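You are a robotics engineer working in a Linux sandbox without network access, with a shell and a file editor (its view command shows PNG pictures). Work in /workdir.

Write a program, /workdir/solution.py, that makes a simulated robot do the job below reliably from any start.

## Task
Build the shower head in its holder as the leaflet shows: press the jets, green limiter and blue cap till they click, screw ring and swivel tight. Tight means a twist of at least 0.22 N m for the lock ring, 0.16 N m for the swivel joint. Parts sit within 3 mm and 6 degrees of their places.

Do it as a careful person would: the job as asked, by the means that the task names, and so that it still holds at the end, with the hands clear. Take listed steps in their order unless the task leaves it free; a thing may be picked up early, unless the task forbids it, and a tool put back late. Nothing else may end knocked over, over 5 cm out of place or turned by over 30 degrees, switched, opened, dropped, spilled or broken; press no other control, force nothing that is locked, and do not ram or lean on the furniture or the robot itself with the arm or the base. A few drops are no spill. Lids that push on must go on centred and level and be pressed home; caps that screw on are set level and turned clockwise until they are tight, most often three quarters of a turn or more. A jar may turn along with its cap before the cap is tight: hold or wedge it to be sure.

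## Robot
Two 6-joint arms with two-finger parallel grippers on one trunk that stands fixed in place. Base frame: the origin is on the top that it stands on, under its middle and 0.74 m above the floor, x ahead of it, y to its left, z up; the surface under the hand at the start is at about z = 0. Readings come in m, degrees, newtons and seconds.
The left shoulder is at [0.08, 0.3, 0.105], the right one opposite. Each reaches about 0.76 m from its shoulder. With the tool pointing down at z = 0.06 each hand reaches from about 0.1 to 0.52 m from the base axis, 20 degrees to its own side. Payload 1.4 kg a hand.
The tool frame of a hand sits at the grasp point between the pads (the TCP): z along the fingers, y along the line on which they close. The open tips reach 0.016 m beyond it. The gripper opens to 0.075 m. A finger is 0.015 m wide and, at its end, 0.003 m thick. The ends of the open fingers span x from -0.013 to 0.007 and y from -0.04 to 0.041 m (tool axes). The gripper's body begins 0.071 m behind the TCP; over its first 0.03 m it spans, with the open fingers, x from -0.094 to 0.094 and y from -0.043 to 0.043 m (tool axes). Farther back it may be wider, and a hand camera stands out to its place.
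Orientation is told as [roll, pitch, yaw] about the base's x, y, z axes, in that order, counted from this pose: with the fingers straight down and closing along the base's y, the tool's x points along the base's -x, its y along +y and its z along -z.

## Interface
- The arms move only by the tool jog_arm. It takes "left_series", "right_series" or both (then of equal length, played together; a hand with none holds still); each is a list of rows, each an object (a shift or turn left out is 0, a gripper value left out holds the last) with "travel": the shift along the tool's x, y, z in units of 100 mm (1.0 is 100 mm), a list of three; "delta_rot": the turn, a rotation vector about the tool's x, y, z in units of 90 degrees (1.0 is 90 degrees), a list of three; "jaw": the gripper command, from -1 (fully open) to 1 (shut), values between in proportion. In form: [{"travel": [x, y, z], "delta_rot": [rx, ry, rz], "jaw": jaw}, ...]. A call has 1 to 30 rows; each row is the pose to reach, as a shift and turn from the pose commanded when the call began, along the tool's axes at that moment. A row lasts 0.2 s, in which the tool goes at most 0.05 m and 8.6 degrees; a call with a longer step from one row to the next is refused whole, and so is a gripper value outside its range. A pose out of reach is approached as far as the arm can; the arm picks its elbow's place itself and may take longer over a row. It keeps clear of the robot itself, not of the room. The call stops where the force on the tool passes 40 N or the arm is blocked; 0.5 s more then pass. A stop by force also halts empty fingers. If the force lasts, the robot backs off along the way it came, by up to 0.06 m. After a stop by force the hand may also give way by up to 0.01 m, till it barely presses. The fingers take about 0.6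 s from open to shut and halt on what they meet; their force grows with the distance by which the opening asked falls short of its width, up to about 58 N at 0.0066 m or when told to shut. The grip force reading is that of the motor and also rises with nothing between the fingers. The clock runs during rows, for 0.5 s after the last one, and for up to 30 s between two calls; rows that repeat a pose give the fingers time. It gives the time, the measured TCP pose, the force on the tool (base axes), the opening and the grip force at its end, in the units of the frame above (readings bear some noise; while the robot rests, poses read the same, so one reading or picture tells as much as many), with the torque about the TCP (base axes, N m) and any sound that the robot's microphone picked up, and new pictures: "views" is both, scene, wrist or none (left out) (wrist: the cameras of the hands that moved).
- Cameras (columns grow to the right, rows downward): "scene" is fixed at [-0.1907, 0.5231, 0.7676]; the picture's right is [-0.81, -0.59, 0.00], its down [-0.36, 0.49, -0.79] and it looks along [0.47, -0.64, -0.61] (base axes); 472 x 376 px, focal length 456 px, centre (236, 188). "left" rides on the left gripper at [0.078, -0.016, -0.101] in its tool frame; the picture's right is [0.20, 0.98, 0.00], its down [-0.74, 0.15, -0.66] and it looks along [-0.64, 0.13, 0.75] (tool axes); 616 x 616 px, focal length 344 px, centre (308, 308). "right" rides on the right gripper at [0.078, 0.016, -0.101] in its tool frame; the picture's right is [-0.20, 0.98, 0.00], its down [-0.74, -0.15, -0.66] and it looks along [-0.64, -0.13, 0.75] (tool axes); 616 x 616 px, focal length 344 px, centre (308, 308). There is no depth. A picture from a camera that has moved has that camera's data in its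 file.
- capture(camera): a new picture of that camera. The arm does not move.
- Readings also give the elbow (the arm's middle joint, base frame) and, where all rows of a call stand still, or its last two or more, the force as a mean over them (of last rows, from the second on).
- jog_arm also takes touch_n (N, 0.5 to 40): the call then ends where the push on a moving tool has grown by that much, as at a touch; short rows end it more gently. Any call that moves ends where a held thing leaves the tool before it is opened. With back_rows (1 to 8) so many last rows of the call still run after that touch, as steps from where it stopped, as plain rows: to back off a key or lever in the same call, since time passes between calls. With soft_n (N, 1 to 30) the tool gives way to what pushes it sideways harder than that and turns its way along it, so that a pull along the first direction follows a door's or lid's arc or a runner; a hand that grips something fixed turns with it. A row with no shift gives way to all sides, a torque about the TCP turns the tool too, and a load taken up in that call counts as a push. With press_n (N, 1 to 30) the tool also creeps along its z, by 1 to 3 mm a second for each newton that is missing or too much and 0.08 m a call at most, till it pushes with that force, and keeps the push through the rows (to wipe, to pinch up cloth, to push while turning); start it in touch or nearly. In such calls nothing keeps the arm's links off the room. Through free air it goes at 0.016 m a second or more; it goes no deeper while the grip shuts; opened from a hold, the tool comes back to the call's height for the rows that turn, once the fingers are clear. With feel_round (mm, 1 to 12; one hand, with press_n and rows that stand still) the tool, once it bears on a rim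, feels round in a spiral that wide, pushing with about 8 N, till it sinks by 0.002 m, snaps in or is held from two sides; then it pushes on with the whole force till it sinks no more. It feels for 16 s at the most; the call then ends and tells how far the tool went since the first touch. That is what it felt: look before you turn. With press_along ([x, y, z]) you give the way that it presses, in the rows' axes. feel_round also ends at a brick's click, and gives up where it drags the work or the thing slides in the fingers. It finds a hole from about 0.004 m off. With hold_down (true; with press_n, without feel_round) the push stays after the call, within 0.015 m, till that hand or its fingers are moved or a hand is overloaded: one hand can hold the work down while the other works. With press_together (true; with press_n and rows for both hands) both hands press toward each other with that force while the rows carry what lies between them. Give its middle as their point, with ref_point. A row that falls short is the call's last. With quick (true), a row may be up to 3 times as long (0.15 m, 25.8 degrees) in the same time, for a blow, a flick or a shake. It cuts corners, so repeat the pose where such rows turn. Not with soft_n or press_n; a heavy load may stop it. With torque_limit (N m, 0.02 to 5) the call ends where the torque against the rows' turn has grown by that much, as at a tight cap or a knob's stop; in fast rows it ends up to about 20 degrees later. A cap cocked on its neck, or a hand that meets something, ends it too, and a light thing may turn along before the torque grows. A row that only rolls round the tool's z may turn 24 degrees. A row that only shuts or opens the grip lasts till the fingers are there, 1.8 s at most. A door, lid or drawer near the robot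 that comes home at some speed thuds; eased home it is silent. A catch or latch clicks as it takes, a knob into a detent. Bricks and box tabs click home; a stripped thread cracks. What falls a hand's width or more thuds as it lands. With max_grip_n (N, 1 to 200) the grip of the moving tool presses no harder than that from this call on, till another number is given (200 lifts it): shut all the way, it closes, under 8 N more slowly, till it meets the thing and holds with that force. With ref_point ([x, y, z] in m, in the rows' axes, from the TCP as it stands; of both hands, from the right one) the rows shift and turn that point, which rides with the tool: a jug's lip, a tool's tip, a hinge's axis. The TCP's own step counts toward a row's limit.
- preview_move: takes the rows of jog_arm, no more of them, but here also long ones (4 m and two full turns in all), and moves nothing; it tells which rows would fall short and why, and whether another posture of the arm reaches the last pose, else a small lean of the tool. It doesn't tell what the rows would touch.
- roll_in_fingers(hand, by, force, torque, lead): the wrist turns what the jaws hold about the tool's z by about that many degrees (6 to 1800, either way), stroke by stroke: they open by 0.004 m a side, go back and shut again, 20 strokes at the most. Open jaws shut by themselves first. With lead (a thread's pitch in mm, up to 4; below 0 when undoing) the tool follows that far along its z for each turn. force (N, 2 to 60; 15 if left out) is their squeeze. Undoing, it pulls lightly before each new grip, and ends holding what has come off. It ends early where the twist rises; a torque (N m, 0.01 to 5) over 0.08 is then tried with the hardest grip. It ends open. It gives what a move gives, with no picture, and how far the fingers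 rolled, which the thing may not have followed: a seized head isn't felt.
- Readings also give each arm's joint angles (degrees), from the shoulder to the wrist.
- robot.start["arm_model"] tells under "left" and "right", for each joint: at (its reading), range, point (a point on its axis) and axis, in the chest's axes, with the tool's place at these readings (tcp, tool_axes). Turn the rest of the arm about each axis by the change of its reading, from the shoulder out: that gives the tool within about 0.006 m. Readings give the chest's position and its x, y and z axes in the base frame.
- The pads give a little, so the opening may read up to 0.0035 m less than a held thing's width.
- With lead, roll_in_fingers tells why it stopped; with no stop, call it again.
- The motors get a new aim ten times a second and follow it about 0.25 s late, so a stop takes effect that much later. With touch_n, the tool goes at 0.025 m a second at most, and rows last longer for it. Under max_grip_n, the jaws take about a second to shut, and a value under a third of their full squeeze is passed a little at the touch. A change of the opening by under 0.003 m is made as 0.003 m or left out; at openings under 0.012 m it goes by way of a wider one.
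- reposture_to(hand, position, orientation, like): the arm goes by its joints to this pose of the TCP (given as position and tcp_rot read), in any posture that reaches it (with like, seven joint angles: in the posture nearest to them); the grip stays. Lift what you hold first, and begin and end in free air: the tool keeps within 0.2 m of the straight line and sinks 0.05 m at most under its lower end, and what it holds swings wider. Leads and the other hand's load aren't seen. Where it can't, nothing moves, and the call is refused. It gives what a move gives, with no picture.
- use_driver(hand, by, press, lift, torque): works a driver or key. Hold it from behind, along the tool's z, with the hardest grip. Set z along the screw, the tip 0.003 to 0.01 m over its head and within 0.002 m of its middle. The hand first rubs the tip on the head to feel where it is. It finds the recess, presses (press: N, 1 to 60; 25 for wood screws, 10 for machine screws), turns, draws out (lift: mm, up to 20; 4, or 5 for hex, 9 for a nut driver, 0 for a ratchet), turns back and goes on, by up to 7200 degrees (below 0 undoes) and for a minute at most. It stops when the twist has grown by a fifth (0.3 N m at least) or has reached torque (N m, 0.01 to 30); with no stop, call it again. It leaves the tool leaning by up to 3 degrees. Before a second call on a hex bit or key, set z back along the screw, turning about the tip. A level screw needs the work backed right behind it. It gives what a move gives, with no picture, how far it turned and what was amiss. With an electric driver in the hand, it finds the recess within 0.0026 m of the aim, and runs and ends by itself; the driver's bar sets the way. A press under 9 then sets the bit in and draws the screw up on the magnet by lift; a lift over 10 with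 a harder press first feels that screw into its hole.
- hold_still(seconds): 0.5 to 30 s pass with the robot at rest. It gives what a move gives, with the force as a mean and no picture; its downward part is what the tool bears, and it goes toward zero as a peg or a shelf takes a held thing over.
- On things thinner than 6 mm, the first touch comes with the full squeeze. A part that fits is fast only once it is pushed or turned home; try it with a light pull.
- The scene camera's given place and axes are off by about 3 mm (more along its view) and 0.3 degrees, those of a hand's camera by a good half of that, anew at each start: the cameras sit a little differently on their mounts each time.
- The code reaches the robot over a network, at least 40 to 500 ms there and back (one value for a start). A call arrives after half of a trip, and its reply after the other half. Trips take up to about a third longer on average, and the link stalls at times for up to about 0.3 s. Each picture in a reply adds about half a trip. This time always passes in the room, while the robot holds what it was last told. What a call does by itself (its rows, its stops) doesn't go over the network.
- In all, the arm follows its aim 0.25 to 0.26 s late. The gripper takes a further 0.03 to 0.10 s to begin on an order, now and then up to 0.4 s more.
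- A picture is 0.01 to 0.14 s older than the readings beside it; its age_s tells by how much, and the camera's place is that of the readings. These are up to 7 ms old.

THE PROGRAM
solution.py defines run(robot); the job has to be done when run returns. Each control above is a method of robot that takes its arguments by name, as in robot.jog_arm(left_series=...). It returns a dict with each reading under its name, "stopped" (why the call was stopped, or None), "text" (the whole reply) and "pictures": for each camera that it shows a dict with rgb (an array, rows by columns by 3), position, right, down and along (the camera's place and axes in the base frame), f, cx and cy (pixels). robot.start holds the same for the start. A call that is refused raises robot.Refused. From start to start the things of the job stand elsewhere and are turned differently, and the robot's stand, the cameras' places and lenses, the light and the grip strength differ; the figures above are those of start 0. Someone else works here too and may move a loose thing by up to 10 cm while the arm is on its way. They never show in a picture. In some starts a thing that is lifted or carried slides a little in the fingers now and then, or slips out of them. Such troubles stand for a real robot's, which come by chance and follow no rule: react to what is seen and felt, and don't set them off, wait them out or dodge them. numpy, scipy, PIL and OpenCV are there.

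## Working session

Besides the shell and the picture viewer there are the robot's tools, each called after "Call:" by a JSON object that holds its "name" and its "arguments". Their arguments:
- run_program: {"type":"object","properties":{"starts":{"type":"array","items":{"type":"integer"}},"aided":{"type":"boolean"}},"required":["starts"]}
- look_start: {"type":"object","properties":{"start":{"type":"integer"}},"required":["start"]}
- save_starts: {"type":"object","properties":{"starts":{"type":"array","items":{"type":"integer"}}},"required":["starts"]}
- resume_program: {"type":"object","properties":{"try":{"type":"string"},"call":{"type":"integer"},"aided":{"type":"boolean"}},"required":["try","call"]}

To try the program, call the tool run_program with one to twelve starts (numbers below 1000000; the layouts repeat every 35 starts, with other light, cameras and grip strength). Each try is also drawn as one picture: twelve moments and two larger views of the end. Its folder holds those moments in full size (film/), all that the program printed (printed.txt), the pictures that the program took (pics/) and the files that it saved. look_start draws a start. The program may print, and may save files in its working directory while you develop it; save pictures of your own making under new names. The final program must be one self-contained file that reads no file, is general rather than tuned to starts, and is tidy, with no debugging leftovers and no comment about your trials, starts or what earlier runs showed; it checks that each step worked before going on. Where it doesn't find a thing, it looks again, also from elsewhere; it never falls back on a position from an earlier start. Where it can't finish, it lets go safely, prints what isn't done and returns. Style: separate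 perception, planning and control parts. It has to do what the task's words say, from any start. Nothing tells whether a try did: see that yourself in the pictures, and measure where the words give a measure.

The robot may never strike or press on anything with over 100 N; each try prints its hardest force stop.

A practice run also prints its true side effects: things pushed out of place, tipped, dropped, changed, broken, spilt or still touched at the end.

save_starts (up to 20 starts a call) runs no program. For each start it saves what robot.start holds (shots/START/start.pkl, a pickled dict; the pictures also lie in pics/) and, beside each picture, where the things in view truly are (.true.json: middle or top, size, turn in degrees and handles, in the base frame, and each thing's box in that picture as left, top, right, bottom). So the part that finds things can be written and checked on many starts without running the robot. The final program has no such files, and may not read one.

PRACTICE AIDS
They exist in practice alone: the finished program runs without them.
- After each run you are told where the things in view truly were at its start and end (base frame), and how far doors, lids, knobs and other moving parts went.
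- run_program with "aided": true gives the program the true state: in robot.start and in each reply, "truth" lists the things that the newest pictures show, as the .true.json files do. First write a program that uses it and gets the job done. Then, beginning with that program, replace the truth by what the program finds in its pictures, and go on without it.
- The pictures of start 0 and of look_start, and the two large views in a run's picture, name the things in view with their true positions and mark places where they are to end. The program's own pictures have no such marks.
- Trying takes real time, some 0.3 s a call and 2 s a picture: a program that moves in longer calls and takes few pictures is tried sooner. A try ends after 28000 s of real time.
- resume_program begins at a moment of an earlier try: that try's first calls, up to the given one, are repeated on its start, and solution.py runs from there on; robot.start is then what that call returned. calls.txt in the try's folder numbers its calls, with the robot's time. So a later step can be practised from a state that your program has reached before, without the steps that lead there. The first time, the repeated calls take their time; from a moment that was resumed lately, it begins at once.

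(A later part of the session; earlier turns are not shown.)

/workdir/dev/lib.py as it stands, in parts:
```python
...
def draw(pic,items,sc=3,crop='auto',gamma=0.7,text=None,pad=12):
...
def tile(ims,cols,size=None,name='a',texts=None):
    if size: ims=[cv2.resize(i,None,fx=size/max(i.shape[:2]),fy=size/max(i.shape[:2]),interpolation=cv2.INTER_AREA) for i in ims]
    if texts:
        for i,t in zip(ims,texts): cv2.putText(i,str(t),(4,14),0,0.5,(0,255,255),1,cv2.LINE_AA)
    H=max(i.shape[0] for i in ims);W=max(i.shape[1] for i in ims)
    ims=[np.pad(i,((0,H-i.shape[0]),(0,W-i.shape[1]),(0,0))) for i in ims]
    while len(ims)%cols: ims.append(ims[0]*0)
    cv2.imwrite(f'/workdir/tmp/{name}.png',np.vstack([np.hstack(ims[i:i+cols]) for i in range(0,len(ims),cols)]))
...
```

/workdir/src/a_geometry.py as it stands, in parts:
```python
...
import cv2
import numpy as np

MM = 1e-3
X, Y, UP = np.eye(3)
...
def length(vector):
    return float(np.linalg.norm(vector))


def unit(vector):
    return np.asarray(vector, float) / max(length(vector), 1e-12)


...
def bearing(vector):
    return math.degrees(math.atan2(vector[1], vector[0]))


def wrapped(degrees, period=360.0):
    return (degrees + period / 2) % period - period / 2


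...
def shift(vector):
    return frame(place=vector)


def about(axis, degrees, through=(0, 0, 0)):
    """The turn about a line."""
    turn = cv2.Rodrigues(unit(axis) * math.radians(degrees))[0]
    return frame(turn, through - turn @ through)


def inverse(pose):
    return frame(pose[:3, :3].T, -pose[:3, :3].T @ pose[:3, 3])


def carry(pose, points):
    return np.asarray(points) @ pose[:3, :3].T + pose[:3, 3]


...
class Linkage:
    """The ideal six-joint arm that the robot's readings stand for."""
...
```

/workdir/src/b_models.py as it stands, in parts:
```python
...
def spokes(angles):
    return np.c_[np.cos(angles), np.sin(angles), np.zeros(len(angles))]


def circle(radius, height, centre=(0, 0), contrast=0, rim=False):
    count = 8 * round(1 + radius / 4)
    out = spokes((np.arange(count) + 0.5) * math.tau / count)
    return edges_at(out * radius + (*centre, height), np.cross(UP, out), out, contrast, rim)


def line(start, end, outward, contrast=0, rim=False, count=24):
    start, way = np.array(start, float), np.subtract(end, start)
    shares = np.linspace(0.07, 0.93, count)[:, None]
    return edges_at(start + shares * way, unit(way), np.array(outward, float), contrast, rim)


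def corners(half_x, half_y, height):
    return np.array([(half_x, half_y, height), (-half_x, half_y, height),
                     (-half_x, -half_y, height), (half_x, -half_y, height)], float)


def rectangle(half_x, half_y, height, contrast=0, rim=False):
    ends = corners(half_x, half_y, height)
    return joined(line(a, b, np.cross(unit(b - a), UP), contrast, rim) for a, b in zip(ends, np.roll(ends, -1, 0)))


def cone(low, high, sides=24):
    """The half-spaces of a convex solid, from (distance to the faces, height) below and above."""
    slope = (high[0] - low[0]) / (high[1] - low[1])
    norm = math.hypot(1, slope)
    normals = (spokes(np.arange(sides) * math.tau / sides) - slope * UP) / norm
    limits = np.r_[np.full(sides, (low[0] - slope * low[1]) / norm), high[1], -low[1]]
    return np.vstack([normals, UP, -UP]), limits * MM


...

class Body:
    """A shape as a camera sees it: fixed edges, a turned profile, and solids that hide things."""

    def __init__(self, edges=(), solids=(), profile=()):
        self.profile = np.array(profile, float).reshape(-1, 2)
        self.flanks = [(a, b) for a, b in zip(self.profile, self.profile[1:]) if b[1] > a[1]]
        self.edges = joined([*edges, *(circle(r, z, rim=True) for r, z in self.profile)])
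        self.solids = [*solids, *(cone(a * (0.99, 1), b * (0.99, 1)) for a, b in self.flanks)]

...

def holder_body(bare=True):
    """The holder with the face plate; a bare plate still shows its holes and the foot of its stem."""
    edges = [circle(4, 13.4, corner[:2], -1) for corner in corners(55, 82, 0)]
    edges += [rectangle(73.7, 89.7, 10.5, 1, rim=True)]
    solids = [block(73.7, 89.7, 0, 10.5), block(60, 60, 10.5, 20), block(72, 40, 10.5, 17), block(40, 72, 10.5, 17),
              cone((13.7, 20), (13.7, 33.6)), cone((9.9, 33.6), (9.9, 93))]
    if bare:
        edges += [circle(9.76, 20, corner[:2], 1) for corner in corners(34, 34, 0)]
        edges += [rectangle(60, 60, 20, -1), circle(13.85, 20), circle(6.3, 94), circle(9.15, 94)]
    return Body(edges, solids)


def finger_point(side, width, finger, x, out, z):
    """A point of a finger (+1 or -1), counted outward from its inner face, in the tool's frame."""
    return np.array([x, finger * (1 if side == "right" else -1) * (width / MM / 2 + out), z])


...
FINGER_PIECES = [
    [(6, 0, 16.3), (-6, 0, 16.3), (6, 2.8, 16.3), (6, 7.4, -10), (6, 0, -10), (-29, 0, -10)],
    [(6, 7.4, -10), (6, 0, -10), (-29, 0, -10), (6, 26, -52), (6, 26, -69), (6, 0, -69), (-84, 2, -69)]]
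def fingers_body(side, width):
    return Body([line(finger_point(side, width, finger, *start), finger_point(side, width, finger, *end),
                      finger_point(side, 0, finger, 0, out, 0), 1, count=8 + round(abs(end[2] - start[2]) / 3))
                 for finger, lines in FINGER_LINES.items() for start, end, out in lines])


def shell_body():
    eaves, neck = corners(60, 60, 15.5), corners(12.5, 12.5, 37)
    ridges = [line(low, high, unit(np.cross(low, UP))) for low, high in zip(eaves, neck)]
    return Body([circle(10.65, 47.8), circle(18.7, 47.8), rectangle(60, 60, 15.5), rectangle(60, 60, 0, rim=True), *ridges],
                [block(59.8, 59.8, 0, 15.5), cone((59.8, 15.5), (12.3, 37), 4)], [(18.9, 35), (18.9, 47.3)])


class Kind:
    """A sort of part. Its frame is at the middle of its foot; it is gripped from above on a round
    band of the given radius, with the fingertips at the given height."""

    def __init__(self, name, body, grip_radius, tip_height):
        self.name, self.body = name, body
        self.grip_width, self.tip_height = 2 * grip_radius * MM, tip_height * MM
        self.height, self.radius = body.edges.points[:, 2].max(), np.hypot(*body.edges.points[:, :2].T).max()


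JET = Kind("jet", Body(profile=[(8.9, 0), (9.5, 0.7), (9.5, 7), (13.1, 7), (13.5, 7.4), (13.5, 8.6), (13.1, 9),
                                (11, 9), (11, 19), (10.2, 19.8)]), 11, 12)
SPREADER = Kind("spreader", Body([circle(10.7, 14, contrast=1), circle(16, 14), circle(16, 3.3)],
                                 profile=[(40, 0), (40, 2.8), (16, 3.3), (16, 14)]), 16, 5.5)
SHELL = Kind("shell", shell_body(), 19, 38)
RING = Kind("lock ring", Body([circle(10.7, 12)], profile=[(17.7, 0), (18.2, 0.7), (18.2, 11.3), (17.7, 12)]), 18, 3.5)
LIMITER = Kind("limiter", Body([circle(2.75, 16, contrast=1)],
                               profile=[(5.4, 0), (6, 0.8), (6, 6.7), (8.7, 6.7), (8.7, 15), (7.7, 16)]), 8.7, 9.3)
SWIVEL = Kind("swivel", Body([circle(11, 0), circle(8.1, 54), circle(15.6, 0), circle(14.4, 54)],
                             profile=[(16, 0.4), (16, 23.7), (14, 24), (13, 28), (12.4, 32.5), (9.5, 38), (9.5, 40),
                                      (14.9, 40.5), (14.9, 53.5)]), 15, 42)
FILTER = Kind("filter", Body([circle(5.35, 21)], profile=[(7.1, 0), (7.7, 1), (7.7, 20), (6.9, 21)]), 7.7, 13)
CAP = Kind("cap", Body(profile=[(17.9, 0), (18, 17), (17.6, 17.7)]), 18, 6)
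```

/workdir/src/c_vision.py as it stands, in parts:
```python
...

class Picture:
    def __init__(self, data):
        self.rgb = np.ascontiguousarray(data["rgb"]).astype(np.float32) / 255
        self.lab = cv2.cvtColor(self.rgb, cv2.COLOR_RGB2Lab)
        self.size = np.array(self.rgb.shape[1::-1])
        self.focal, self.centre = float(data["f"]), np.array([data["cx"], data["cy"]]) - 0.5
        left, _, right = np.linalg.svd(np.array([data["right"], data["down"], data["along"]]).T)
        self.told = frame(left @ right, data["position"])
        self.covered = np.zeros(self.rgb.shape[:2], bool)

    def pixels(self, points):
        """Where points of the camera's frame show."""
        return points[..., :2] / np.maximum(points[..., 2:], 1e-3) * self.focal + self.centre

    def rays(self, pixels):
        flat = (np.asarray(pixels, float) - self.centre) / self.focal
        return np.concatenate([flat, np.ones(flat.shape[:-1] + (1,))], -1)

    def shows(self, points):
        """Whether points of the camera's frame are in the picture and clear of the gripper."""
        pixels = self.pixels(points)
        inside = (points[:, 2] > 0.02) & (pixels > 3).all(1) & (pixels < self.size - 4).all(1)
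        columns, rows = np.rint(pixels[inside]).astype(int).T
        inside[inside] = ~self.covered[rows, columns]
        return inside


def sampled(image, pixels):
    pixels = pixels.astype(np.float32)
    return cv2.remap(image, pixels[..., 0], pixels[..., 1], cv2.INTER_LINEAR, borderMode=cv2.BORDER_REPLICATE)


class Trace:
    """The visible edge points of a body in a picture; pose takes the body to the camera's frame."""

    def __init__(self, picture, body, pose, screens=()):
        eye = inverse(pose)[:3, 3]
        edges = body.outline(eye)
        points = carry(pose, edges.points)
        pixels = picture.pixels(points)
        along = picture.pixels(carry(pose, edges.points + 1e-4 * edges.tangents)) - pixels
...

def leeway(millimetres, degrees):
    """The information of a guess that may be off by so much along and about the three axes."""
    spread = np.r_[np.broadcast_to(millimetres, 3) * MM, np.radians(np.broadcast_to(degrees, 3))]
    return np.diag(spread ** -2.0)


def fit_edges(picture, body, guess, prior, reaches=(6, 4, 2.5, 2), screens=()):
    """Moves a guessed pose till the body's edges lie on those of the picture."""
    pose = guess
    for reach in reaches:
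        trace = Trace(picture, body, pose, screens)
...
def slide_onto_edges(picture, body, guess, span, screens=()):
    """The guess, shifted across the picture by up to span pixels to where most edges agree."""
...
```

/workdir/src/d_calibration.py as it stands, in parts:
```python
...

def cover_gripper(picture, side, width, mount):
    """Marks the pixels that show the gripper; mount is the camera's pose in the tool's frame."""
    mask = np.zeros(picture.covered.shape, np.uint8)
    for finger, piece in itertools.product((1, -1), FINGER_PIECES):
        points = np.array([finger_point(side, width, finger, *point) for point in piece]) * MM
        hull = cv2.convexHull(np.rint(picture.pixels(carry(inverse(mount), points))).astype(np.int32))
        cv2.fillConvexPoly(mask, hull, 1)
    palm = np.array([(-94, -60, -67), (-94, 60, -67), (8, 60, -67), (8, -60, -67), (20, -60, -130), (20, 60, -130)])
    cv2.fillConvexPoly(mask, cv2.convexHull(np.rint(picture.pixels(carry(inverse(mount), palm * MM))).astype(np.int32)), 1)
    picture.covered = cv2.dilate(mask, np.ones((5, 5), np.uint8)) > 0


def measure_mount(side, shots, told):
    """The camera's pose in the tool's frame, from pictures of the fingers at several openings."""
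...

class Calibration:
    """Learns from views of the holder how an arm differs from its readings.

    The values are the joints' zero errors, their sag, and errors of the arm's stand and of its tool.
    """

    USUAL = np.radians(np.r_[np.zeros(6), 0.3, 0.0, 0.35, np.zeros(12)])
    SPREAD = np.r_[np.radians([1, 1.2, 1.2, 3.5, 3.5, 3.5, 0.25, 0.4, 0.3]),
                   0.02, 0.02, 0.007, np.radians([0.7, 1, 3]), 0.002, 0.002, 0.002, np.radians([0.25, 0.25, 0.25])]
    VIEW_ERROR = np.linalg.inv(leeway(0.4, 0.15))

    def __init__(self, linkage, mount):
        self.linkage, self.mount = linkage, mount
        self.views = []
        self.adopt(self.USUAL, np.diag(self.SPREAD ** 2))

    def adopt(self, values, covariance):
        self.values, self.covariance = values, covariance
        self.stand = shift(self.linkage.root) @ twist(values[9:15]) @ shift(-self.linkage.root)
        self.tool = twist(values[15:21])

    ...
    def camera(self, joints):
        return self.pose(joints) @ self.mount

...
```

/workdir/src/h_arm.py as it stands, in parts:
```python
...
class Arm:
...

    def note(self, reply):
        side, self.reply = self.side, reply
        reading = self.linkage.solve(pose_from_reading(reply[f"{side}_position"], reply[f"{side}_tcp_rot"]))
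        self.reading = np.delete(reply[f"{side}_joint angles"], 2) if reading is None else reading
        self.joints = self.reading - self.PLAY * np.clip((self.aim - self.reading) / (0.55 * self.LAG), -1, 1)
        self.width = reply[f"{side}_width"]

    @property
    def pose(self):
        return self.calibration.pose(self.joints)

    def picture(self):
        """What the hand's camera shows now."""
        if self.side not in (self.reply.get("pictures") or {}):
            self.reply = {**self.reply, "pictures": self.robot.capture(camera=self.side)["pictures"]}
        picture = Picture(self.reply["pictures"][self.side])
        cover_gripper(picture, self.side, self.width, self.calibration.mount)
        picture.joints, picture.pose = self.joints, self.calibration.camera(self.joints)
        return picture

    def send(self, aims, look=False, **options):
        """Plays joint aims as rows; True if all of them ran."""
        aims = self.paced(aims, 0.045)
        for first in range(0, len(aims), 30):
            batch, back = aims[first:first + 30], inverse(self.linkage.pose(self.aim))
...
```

View /workdir/tmp/a.png

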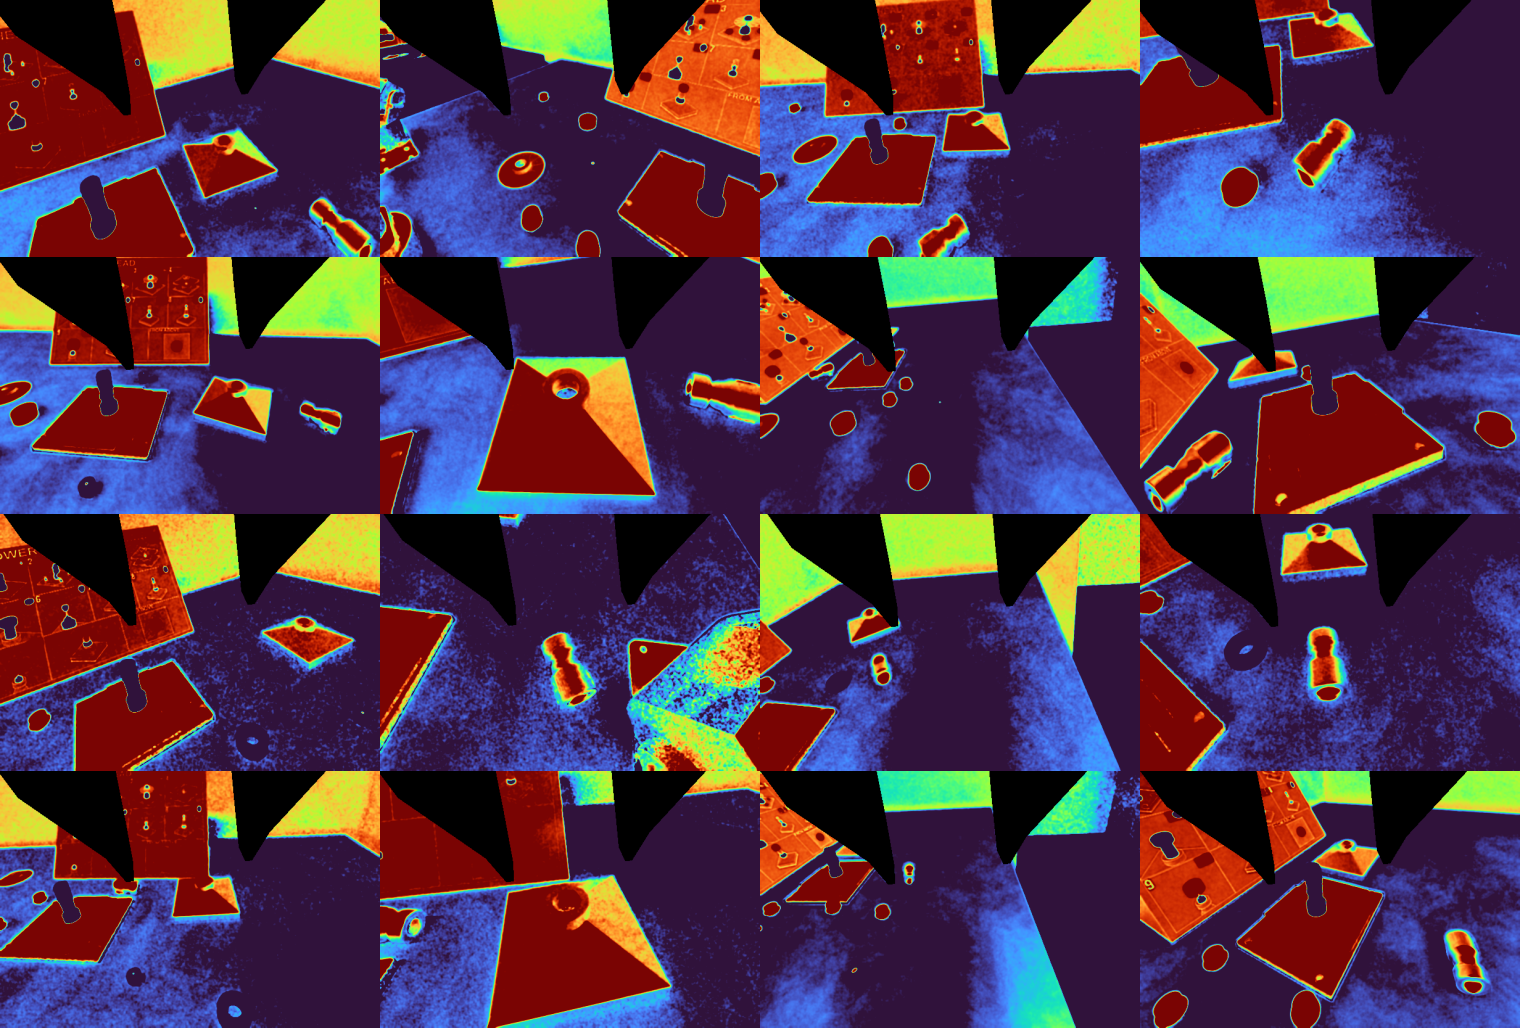

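```bash
cd /workdir; export OMP_NUM_THREADS=1; mkdir -p old; cp -r src old/src_a; cp solution.py old/survey.py; cp dev/harness.py old/harness_a.py
python - <<'E'
import re
s=open('src/a_geometry.py').read()
s=s.replace("import numpy as np\n","import numpy as np\nfrom scipy.spatial import ConvexHull\n")
s=s.replace('''def inverse(pose):''','''def stance(place, yaw):
    return shift(place) @ about(UP, yaw)


def inverse(pose):''')
open('src/a_geometry.py','w').write(s)

s=open('src/b_models.py').read()
a=s.index('def cone('); b=s.index('class Body')
s=s[:a]+'''def convex(*points):
    """The half-spaces (normals, limits) of the convex solid around some sets of points."""
    planes = np.unique(ConvexHull(np.vstack(points)).equations.round(7), axis=0)
    return planes[:, :3], -planes[:, 3] * MM


def cone(low, high, sides=24):
    """The solid between two polygons, each given as (distance to its sides, height)."""
    out = spokes((np.arange(sides) + 0.5) * math.tau / sides) / math.cos(math.pi / sides)
    return convex(out * low[0] + UP * low[1], out * high[0] + UP * high[1])


def block(half_x, half_y, bottom, top, centre=(0, 0)):
    return convex(corners(half_x, half_y, bottom) + (*centre, 0), corners(half_x, half_y, top) + (*centre, 0))


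'''+s[b:]
a=s.index('def holder_body('); b=s.index('def finger_point')
s=s[:a]+'''BASE_EDGES = [rectangle(73.7, 89.7, 10.5, 1, rim=True), *(circle(4, 13.4, at[:2], -1) for at in corners(55, 82, 0))]
PLATE_EDGES = [rectangle(60, 60, 20, -1), circle(13.85, 20), *(circle(9.76, 20, at[:2], 1) for at in corners(34, 34, 0))]
STEM_EDGES = [circle(6.3, 94), circle(9.15, 94)]
STEM_PROFILE = [(13.7, 20), (13.7, 33.6), (9.9, 33.6), (9.9, 93)]
HOLDER_SOLIDS = [block(73.7, 89.7, 0, 10.5), block(60, 60, 10.5, 20), block(72, 40, 10.5, 17), block(40, 72, 10.5, 17)]

HOLDER = Body(BASE_EDGES + PLATE_EDGES + STEM_EDGES, HOLDER_SOLIDS, STEM_PROFILE)
PLATE = Body(PLATE_EDGES + STEM_EDGES, HOLDER_SOLIDS, STEM_PROFILE)
STEM = Body(STEM_EDGES, HOLDER_SOLIDS, STEM_PROFILE)
HOLDER_HULL = [*HOLDER_SOLIDS, cone((13.7, 20), (13.7, 33.6), 8), cone((10, 33.6), (10, 94), 12)]

# The holder is bolted to the bench, and its x points to the leaflet and the wall behind that.
BENCH_LOW, BENCH_HIGH = np.array([-0.44, -0.67]), np.array([0.38, 0.66])
WALLS = [block(100, 1500, 0, 1500, (500, 0)), block(1500, 100, 0, 1500, (0, -780))]


def leaflet_body():
    """The sheet on its wedge; it faces along -x."""
    low, high, half = np.array([-96, 0, 5]), np.array([52, 0, 261]), 210 * Y
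    slant = unit(high - low)
    edges = [line(low - half, low + half, -slant, -1, count=40), line(high - half, high + half, slant, -1, count=40),
             line(low - half, high - half, -Y, -1), line(low + half, high + half, Y, -1)]
    sheet = [low - half, low + half, high - half, high + half]
    return Body(edges, [convex(sheet, corners(96, 209.5, 0), corners(1, 209.5, 259) + 56 * X)])


LEAFLET = leaflet_body()


'''+s[b:]
a=s.index('class Kind')
s=s[:a]+'''class Kind:
    """A sort of part. Its frame is at the middle of its foot. It is gripped on a round band of the
    given radius, with the fingertips no lower than the given height."""

    def __init__(self, name, colour, body, grip_radius, tip_height, hull=None, lying_tilt=None):
        self.name, self.colour, self.body = name, colour, body
        self.grip_width, self.tip_height = 2 * grip_radius * MM, tip_height * MM
        self.cloud = body.edges.points[ConvexHull(body.edges.points).vertices]
        self.height, self.radius = self.cloud[:, 2].max(), np.hypot(*self.cloud[:, :2].T).max()
        self.middle = UP * self.height / 2
        self.hull = hull or [cone((self.radius / MM, 0), (self.radius / MM, self.height / MM), 12)]
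        self.rests = [self.resting(tilt) for tilt in (0, lying_tilt) if tilt is not None]
        self.square = not len(body.profile) or self.radius > 1.2 * body.profile[:, 0].max() * MM

    def resting(self, tilt):
        """Its pose on the bench with its middle over the origin and its top tipped toward x."""
        tipped = about(Y, tilt) @ shift(-self.middle)
        return shift(-UP * carry(tipped, self.cloud)[:, 2].min()) @ tipped


JET = Kind("jet", "teal", Body(profile=[(8.9, 0), (9.5, 0.7), (9.5, 7), (13.1, 7), (13.5, 7.4), (13.5, 8.6), (13.1, 9),
                                        (11, 9), (11, 19), (10.2, 19.8)]), 11, 12)
SPREADER = Kind("spreader", "pale", Body([circle(10.7, 14, contrast=1), circle(16, 14), circle(16, 3.3)],
                                         profile=[(40, 0), (40, 2.8), (16, 3.3), (16, 14)]), 16, 5.5,
                hull=[cone((40, 0), (40, 3), 12), cone((16, 3), (16, 14), 12)])
SHELL = Kind("shell", "pale", shell_body(), 19, 38,
             hull=[*shell_body().solids[:2], cone((19, 35), (19, 47.8), 12)])
RING = Kind("lock ring", "brass", Body([circle(10.7, 12)], profile=[(17.7, 0), (18.2, 0.7), (18.2, 11.3), (17.7, 12)]),
            18, 4)
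LIMITER = Kind("limiter", "green", Body([circle(2.75, 16, contrast=1)],
                                        profile=[(5.4, 0), (6, 0.8), (6, 6.7), (8.7, 6.7), (8.7, 15), (7.7, 16)]), 8.7, 9.3)
SWIVEL = Kind("swivel", "pale", Body([circle(11, 0), circle(8.1, 54), circle(15.6, 0), circle(14.4, 54)],
                                     profile=[(16, 0.4), (16, 23.7), (14, 24), (13, 28), (12.4, 32.5), (9.5, 38), (9.5, 40),
                                              (14.9, 40.5), (14.9, 53.5)]), 15, 41, lying_tilt=92)
FILTER = Kind("filter", "orange", Body([circle(5.35, 21)], profile=[(7.1, 0), (7.7, 1), (7.7, 20), (6.9, 21)]), 7.7, 13)
CAP = Kind("cap", "blue", Body(profile=[(17.9, 0), (18, 17), (17.6, 17.7)]), 18, 6)
KINDS = [JET, SPREADER, SHELL, RING, LIMITER, SWIVEL, FILTER, CAP]
'''
open('src/b_models.py','w').write(s)

s=open('src/c_vision.py').read()
s=s.replace('''class Picture:
    def __init__(self, data):
''','''class Picture:
    """A picture with its camera; pose is the camera's pose in the world."""

    def __init__(self, data, camera):
        self.camera = camera
''')
s=s.replace('''    def pixels(self, points):
''','''    @property
    def pose(self):
        return self.told

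    def doubt(self, thing):
        """The covariance with which a thing of known pose is foreseen in the picture."""
        return spread(5, 0.4)

    def pixels(self, points):
''')
s=s.replace('''    def shows(self, points):''','''    def on_level(self, pixels, height=0.0):
        """Where the rays through these pixels meet a level plane of the world."""
        pose = self.pose
        rays = self.rays(pixels) @ pose[:3, :3].T
        return pose[:3, 3] + rays * (pose[2, 3] - height) / np.maximum(-rays[..., 2:], 0.05)

    def shows(self, points):''')
s=s.replace('''def leeway(millimetres, degrees):
    """The information of a guess that may be off by so much along and about the three axes."""
    spread = np.r_[np.broadcast_to(millimetres, 3) * MM, np.radians(np.broadcast_to(degrees, 3))]
    return np.diag(spread ** -2.0)


def fit_edges(picture, body, guess, prior, reaches=(6, 4, 2.5, 2), screens=()):
    """Moves a guessed pose till the body's edges lie on those of the picture."""
    pose = guess
''','''def spread(millimetres, degrees):
    """The covariance of a pose that may be off by so much along and about its three axes."""
    return np.diag(np.r_[np.broadcast_to(millimetres, 3) * MM, np.radians(np.broadcast_to(degrees, 3))] ** 2)


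def fit_edges(picture, body, guess, doubt, reaches=(4, 2.5, 2), screens=(), start=None):
    """Moves a guessed pose till the body's edges lie on those of the picture."""
    pose, prior = guess if start is None else start, np.linalg.inv(doubt)
''')
s+='''

def locate(picture, body, pose, doubt, screens=()):
    """Finds a body that is expected at a pose in the world; screens are bodies that may hide it."""
    back = inverse(picture.pose)
    guess, screens = back @ pose, [(screen, back @ at) for screen, at in screens]
    span = min(45, 2.5 * math.sqrt(doubt.diagonal()[:3].max()) * picture.focal / length(guess[:3, 3]))
    if span < 3:
        return fit_edges(picture, body, guess, doubt, screens=screens)
    rolls, reaches = ((0, -3, 3), (10, 6, 4, 2.5, 2)) if doubt[5, 5] > 0.03 ** 2 and span > 15 else ((0,), (4, 2.5, 2))
    starts = [slide_onto_edges(picture, body, turning_in_place(guess, roll), span, screens) for roll in rolls]
    return max((fit_edges(picture, body, guess, doubt, reaches, screens, start) for start in starts),
               key=lambda match: match.quality)


def turning_in_place(pose, degrees):
    return about(pose[:3, 3], degrees) @ pose
'''
s=s.replace("slide_onto_edges(picture, body, turning_in_place(guess, roll), span, screens)","slide_onto_edges(picture, body, about(guess[:3, 3], roll) @ guess, span, screens)")
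s=s[:s.index('\n\ndef turning_in_place')]
open('src/c_vision.py','w').write(s)

s=open('src/d_calibration.py').read()
a=s.index('def cover_gripper'); b=s.index('class Calibration')
s=s[:a]+'''def measure_mount(side, picture, width, told):
    """The camera's pose in the tool's frame, from where it shows the fingers."""
    match = fit_edges(picture, fingers_body(side, width), inverse(told), spread(2, 0.17), (14, 10, 6, 4, 2.5, 2))
    return inverse(match.pose) if match.quality > 0.5 else told


class HandPicture(Picture):
    """A picture of a hand's camera, whose pose follows the arm's calibration."""

    PALM = np.array([(-94, -60, -67), (-94, 60, -67), (8, 60, -67), (8, -60, -67), (20, -60, -130), (20, 60, -130)])

    def __init__(self, data, calibration, joints, width):
        super().__init__(data, calibration.linkage.side)
        self.calibration, self.joints, self.width = calibration, joints, width
        fingers = [[finger_point(self.camera, width, finger, *point) for point in piece]
                   for finger in (1, -1) for piece in FINGER_PIECES]
        mask = np.zeros(self.covered.shape, np.uint8)
        for points in (*fingers, self.PALM):
            fill_hull(mask, self.pixels(carry(inverse(calibration.mount), np.array(points) * MM)))
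        self.covered = cv2.dilate(mask, np.ones((5, 5), np.uint8)) > 0

    @property
    def pose(self):
        return self.calibration.camera(self.joints)

    def doubt(self, thing):
        return self.calibration.doubt(self.joints, thing)


'''+s[b:]
s=s.replace("np.linalg.inv(leeway(0.4, 0.15))","spread(0.4, 0.15)")
open('src/d_calibration.py','w').write(s)
s=open('src/c_vision.py').read()
s=s.replace('''class Trace:''','''def fill_hull(mask, pixels):
    """Sets the mask within the convex hull of the pixels."""
    hull = cv2.convexHull(np.rint(np.clip(pixels, -9999, 9999) * 8).astype(np.int32))
    return cv2.fillConvexPoly(mask, hull, 1, shift=3)


class Trace:''')
open('src/c_vision.py','w').write(s)
E
cat > src/e_detect.py <<'E'
# =============================================================================
# Perception: finding the holder, the leaflet and the parts
# =============================================================================

class Palette:
    """Tells colours apart by how they differ from the bench top's, as one camera sees it."""

    TINTS = {"teal": (-0.8, 0.13), "green": (-0.75, -0.5), "blue": (-0.58, 0.7), "orange": (0.55, -0.6),
             "brass": (0.2, -0.9)}
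    PALE = np.array([-0.4, 0.92])

    def __init__(self, picture):
        tints, light = self.measure(picture)
        spots = picture.on_level(np.argwhere(np.ones_like(light))[:, ::-1]).reshape(*light.shape, 3)
        ahead = (np.abs(spots[..., :2] - (0.33, 0)) < (0.3, 0.45)).all(2) & ~picture.covered
        bright = tints[ahead & (light > np.percentile(light[ahead], 90) - 0.7)]
        warm = bright @ self.PALE < np.percentile(bright @ self.PALE, 35)
        self.bench = self.commonest(bright, np.median(bright[warm], axis=0))

    @staticmethod
    def measure(picture):
        logs = np.log(cv2.GaussianBlur(picture.rgb, (0, 0), 0.9) + 0.02)
        return logs[..., ::2] - logs[..., 1:2], logs[..., 1]

    @staticmethod
    def commonest(tints, near):
        for _ in range(3):
            weights = np.exp(-((tints - near) ** 2).sum(1) / (2 * 0.03 ** 2))
            near = (weights @ tints + 30 * near) / (weights.sum() + 30)
        return near

    def masks(self, picture):
        """A mask for each colour, for pale or grey things, and for the bare bench."""
        tints, _ = self.measure(picture)
        tints -= self.commonest(tints[::5, ::5][~picture.covered[::5, ::5]], self.bench)
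        along = tints @ np.array([unit(tint) for tint in self.TINTS.values()], np.float32).T
        vivid = along.max(2) > 0.32
        masks = {name: vivid & (along.argmax(2) == index) for index, name in enumerate(self.TINTS)}
        plain = cv2.dilate(vivid.astype(np.uint8), np.ones((5, 5), np.uint8)) == 0
        paleness = cv2.GaussianBlur(tints @ self.PALE, (0, 0), 0.8)
        return {**masks, "pale": plain & (paleness > 0.065), "bench": plain & (np.abs(paleness) < 0.065)}


def blobs(mask, least):
    """The pixels (column, row) of each patch of the mask, largest first."""
    count, labels, stats, _ = cv2.connectedComponentsWithStats(mask.astype(np.uint8))
    return [np.argwhere(labels == label)[:, ::-1] for label in sorted(range(1, count), key=lambda at: -stats[at, 4])[:12]
            if stats[label, 4] >= least]


def find_holder(picture, masks):
    """The holder's pose, but for a half turn, or None. Its brass stem gives it away."""
    best, doubt = None, spread((12, 12, 0.1), (0.1, 0.1, 8))
    for blob in blobs(masks["brass"] & ~picture.covered, 40)[:6]:
        place = picture.on_level(blob.mean(0), 0.057) * (1, 1, 0)
        for yaw in range(0, 180, 15) if length(place) < 0.9 else ():
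            guess = stance(place, yaw)
            match = locate(picture, HOLDER, guess, doubt + picture.doubt(guess))
            if match.count > 120 and match.quality > (best.quality if best else 0.6):
                best = match
    if best:
        seen = picture.pose @ best.pose
        return stance(seen[:3, 3] * (1, 1, 0), bearing(seen[:, 0]))


def find_leaflet(pictures, masks, holder):
    """The pose of the leaflet, which stands off one long side of the holder, or None."""
    edges = LEAFLET.edges
    inner, outer = edges.points - 6 * MM * edges.outwards, edges.points + 10 * MM * edges.outwards
    places = np.array(list(itertools.product(np.arange(0.19, 0.34, 0.008), np.arange(-0.2, 0.2, 0.008), [0])))
    papers = []
    for picture, mask in zip(pictures, masks):
        light = picture.lab[..., 0] / np.median(picture.lab[..., 0][mask["bench"] & ~picture.covered])
        papers.append(cv2.blur(mask["pale"] * np.clip(light * 2 - 1, 0, 1.2).astype(np.float32), (3, 3)))
    tried = []
    for side, yaw in itertools.product((0, 180), range(-10, 11, 2)):
        facing, scores = holder @ about(UP, side), 0
        for picture, paper in zip(pictures, papers):
            points = carry(about(UP, yaw), np.vstack([inner, outer])) + places[:, None]
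            points = carry(inverse(picture.pose) @ facing, points)
            shown = picture.shows(points.reshape(-1, 3)).reshape(len(places), 2, -1).all(1)
            values = sampled(paper, picture.pixels(points)).reshape(len(places), 2, -1)
            scores += (shown * (values[:, 0] - values[:, 1])).sum(1)
        tried.append((scores.max(), facing @ stance(places[scores.argmax()], yaw)))
    score, pose = max(tried, key=lambda entry: entry[0])
    return pose if score > 35 else None


class Thing:
    """A loose part; merit tells how well it has been seen."""

    def __init__(self, kind, pose, merit=0.0):
        self.kind, self.pose, self.merit = kind, pose, merit

    @property
    def place(self):
        return carry(self.pose, self.kind.middle)

    @property
    def upright(self):
        return self.pose[2, 2] > 0.9


def silhouette(picture, kind, pose):
    return picture.pixels(carry(inverse(picture.pose) @ pose, kind.cloud))


class Patch:
    """A patch of one colour in a picture, to be explained by a part on the bench."""

    def __init__(self, picture, pixels, clear):
        self.picture, pad = picture, 10 + np.ptp(pixels, axis=0).max() // 2
        self.corner, end = np.maximum(pixels.min(0) - pad, 0), pixels.max(0) + pad
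        self.clear = clear[self.corner[1]:end[1], self.corner[0]:end[0]]
        self.mask = self.drawn(pixels)
        self.area, self.middle = self.mask.sum(), self.centroid(self.mask)

    def drawn(self, pixels):
        return fill_hull(np.zeros(self.clear.shape, np.uint8), pixels - self.corner) & self.clear

    def centroid(self, mask):
        moments = cv2.moments(mask, True)
        return self.corner + np.array([moments["m10"], moments["m01"]]) / max(moments["m00"], 1)

    def overlap(self, kind, pose):
        """How well the part's outline covers the patch (0 to 1); nothing if most of it is hidden."""
        outline = silhouette(self.picture, kind, pose)
        mask = self.drawn(outline)
        if mask.sum() < 0.45 * cv2.contourArea(cv2.convexHull(outline.astype(np.float32))):
            return 0.0
        return (mask & self.mask).sum() / max((mask | self.mask).sum(), 1)

    def laid_over(self, kind, rest, yaw):
        """The pose of a resting part whose outline is centred on the patch."""
        height = carry(rest, kind.middle)[2]
        target = self.picture.on_level(self.middle, height)
        pose = stance(target * (1, 1, 0), yaw) @ rest
        for _ in range(2):
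            mask = self.drawn(silhouette(self.picture, kind, pose))
            if mask.any():
                pose = shift(target - self.picture.on_level(self.centroid(mask), height)) @ pose
        return pose

    def guesses(self, kind, rest):
        """Poses that may explain the patch."""
        if not 0.3 < self.area / max(self.drawn(silhouette(self.picture, kind, self.laid_over(kind, rest, 0))).sum(), 1) < 2.2:
            return []
        lying = abs(rest[2, 2]) < 0.9
        yaws = range(0, 180, 12) if lying else range(0, 90, 9) if kind.square else (0,)
        yaw = max(yaws, key=lambda yaw: self.overlap(kind, self.laid_over(kind, rest, yaw)))
        return [self.laid_over(kind, rest, yaw + turn) for turn in ((0, 180) if lying else (0,))]

    def explain(self, kinds, screens):
        """The Thing that fits the patch best, or None."""
        best, least = None, 0.0
        for kind in kinds:
            for guess in [guess for rest in kind.rests for guess in self.guesses(kind, rest)]:
                if self.overlap(kind, guess) < 0.55:
                    continue
                doubt = on_bench(guess, 1.5, 7) + self.picture.doubt(guess)
                match = locate(self.picture, kind.body, guess, doubt, screens)
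                pose = self.picture.pose @ match.pose
                overlap = self.overlap(kind, pose)
                if overlap > 0.68 and match.quality > 0.3 and overlap + match.quality > least:
                    best, least = Thing(kind, pose, math.sqrt(self.area) * overlap ** 2), overlap + match.quality
        return best


def on_bench(pose, millimetres, degrees):
    """The covariance of a pose that may have slid and turned on a level surface."""
    turn = np.kron(np.eye(2), pose[:3, :3])
    return turn.T @ spread((millimetres, millimetres, 0.2), (0.3, 0.3, degrees)) @ turn
E
cat > dev/harness.py <<'E'
exec(open('/workdir/dev/lib.py').read())
def load_calls(run):
    f=open(glob.glob(f'/workdir/runs/{run}*')[0]+'/calls.pkl','rb'); out={}
    while True:
        try: n,name,kw,d=pickle.load(f)
        except (EOFError,pickle.UnpicklingError): return out
        out[n]=(name,kw,d)
def decode(d): return {**d,'pictures':{c:{**p,'rgb':cv2.imdecode(p['rgb'],1)} for c,p in d['pictures'].items()}}
def extra(r): return ' | '.join(l for l in r['text'].split('\n') if not l.startswith(('left_','right_','chest','clock','right joints allow','left joints allow','stops so far')))
KIND={'jet insert':JET,'water spreader':SPREADER,'back shell':SHELL,'lock ring':RING,'flow limiter':LIMITER,'swivel joint':SWIVEL,'grit filter':FILTER,'dust cap':CAP}
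def all_truth(start):
    seen={}
    for f in glob.glob(f'/workdir/shots/{start}/pics/*.true.json'):
        for t in json.load(open(f))['things']: seen[(t['name'],tuple(t['centre'][:2]))]=t
    return list(seen.values())
def survey_data(run):
    d=pickle.load(open(glob.glob(f'/workdir/runs/{run}*')[0]+'/meta.pkl','rb')); C=load_calls(run); cal=Calibration(Linkage('right'),d['cal'][0]); cal.adopt(*d['cal'][1:]); d['pics']=[]; d['calibration']=cal; d['start']=decode(C[0][2])
    for tag,side,n,q,w,tr in d['meta']:
        if side in C[n][2]['pictures']: p=HandPicture(decode(C[n][2])['pictures'][side],cal,q,w); p.tag,p.truth=tag,tr; d['pics'].append(p)
    return d
def pics(run,ns,crop=(150,100,470,420),sc=1.5,cols=3,cam=None,gamma=.7):
    C=load_calls(run); ims=[]
    for n in ns:
        for c,data in decode(C[n][2])['pictures'].items():
            if cam in (None,c): ims.append(draw(Picture(data,c),[],sc=sc,crop=crop,gamma=gamma,text=str(n)))
    tile(ims,cols)
E
cat > tmp/t.py <<'E'
exec(open('/workdir/dev/harness.py').read())
for s in range(35):
    st=pickle.load(open(f'/workdir/shots/{s}/start.pkl','rb')); p=Picture(st['pictures']['scene'],'scene'); t0=time.time(); pal=Palette(p); m=pal.masks(p); H=find_holder(p,m); t1=time.time()
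    T=all_truth(s); t=[t for t in T if 'plate' in t['name']][0]; L=[t for t in T if t['name']=='leaflet'][0]
    if H is None: print(s,'none'); continue
    F=find_leaflet([p],[m],H)
    print(s,pal.bench,(H[:2,3]-t['centre'][:2])*1e3,round(wrapped(bearing(H[:,0])-t['yaw']-90,180),1),None if F is None else ((F[:2,3]-L['centre'][:2])*1e3,round(wrapped(bearing(F[:,0])-L['yaw']-90),1)),f'{t1-t0:.1f} {time.time()-t1:.1f}')
E
python tmp/t.py
```

```text
0 [ 0.16 -0.3 ] [0.64 7.64] 0.2 (array([10.41, -2.21]), -1.8) 0.6 0.9
1 [ 0.12 -0.31] [1.26 0.51] -0.2 (array([2.35, 1.51]), -0.2) 0.6 1.2
2 [ 0.15 -0.32] [-2.03 -3.66] -0.2 (array([ 2.91, -1.73]), 0.8) 0.3 1.2
3 [ 0.09 -0.24] [-0.75  3.96] -0.1 (array([5.34, 4.47]), -1.1) 0.5 1.1
4 [ 0.14 -0.27] [ 0.35 -0.75] -0.1 (array([ 1.32, -2.12]), 0.9) 1.0 1.2
5 [ 0.11 -0.2 ] [-0.43  2.9 ] -0.1 (array([-0.45,  2.42]), 0.9) 0.3 1.2
6 [ 0.14 -0.26] [-1.61  3.09] -0.0 (array([3.35, 6.97]), -0.0) 0.7 1.3
7 [ 0.14 -0.29] [0.34 3.09] 0.2 (array([-1.91,  6.94]), 1.2) 0.7 0.9
8 [ 0.14 -0.34] [-6.26  3.92] -0.2 (array([-4.47,  0.56]), -0.2) 0.5 1.1
9 [ 0.11 -0.23] [-3.5  -0.17] -0.1 (array([-5.58, -3.45]), -0.1) 1.1 1.0
10 [ 0.06 -0.17] [5.57 2.07] 0.2 (array([7.83, 2.23]), 0.2) 0.2 0.9
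11 [ 0.11 -0.23] [-0.85 -8.07] -0.1 (array([-6.33, -7.21]), -1.1) 0.6 1.2
12 [ 0.12 -0.24] [ 6.65 -2.88] -0.3 (array([ 9.23, -4.46]), -0.3) 0.7 0.9
13 none
14 [ 0.12 -0.22] [-4.11  0.24] 0.2 (array([9.87, 3.13]), 0.2) 0.6 1.0
15 [ 0.07 -0.26] [ 3.71 -0.42] -0.2 (array([ 6.49, -2.41]), -1.2) 0.3 1.0
16 [ 0.09 -0.23] [-0.33 -9.73] -0.2 (array([ 2.77, -9.86]), -1.2) 0.5 0.8
17 [ 0.09 -0.25] [-0.38  0.53] -0.4 (array([-0.24,  2.82]), -2.4) 0.5 0.8
18 none
19 [ 0.11 -0.28] [0.78 1.95] -0.0 (array([2.78, 4.91]), -0.0) 0.7 1.0
20 none
21 none
22 [ 0.23 -0.34] [-7.92  3.88] -0.0 (array([-5.9 ,  1.73]), -0.0) 0.5 0.8
23 [ 0.1 -0.2] [-9.53  5.43] 0.2 (array([  3.67, -11.54]), 3.2) 0.5 0.9
24 [ 0.09 -0.25] [0.7  0.14] 0.0 (array([1.76, 5.31]), -1.0) 0.5 0.8
25 [ 0.14 -0.3 ] [ 7.25 -2.8 ] -0.0 (array([ 7.26, -0.66]), -1.0) 0.3 0.8
26 [ 0.13 -0.32] [ 0.7  -1.93] 0.0 (array([ 3.67, -2.85]), -1.0) 0.4 0.8
27 [ 0.13 -0.28] [-4.23 -3.54] -0.0 (array([-6.16, -5.76]), -1.0) 1.4 0.8
28 [ 0.11 -0.25] [ 0.26 -5.96] -0.4 (array([4.04, 2.13]), -1.4) 1.0 0.8
29 [ 0.17 -0.3 ] [1.32 0.17] -0.0 (array([ 6.26, -4.  ]), -0.0) 0.5 0.8
30 [ 0.13 -0.23] [-1.31 -2.57] -0.1 (array([ 2.6 , -4.13]), -1.1) 0.6 0.9
31 [ 0.09 -0.2 ] [-1.23 -0.45] -0.2 (array([ 0.87, -1.5 ]), -1.2) 0.4 0.8
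32 none
33 [ 0.14 -0.3 ] [-6.45 -3.01] 0.1 (array([-6.48, -0.39]), -0.9) 0.5 0.8
34 [ 0.14 -0.29] [-1.01 -0.35] -0.0 (array([-3.92, -2.38]), -0.0) 0.5 0.8
```

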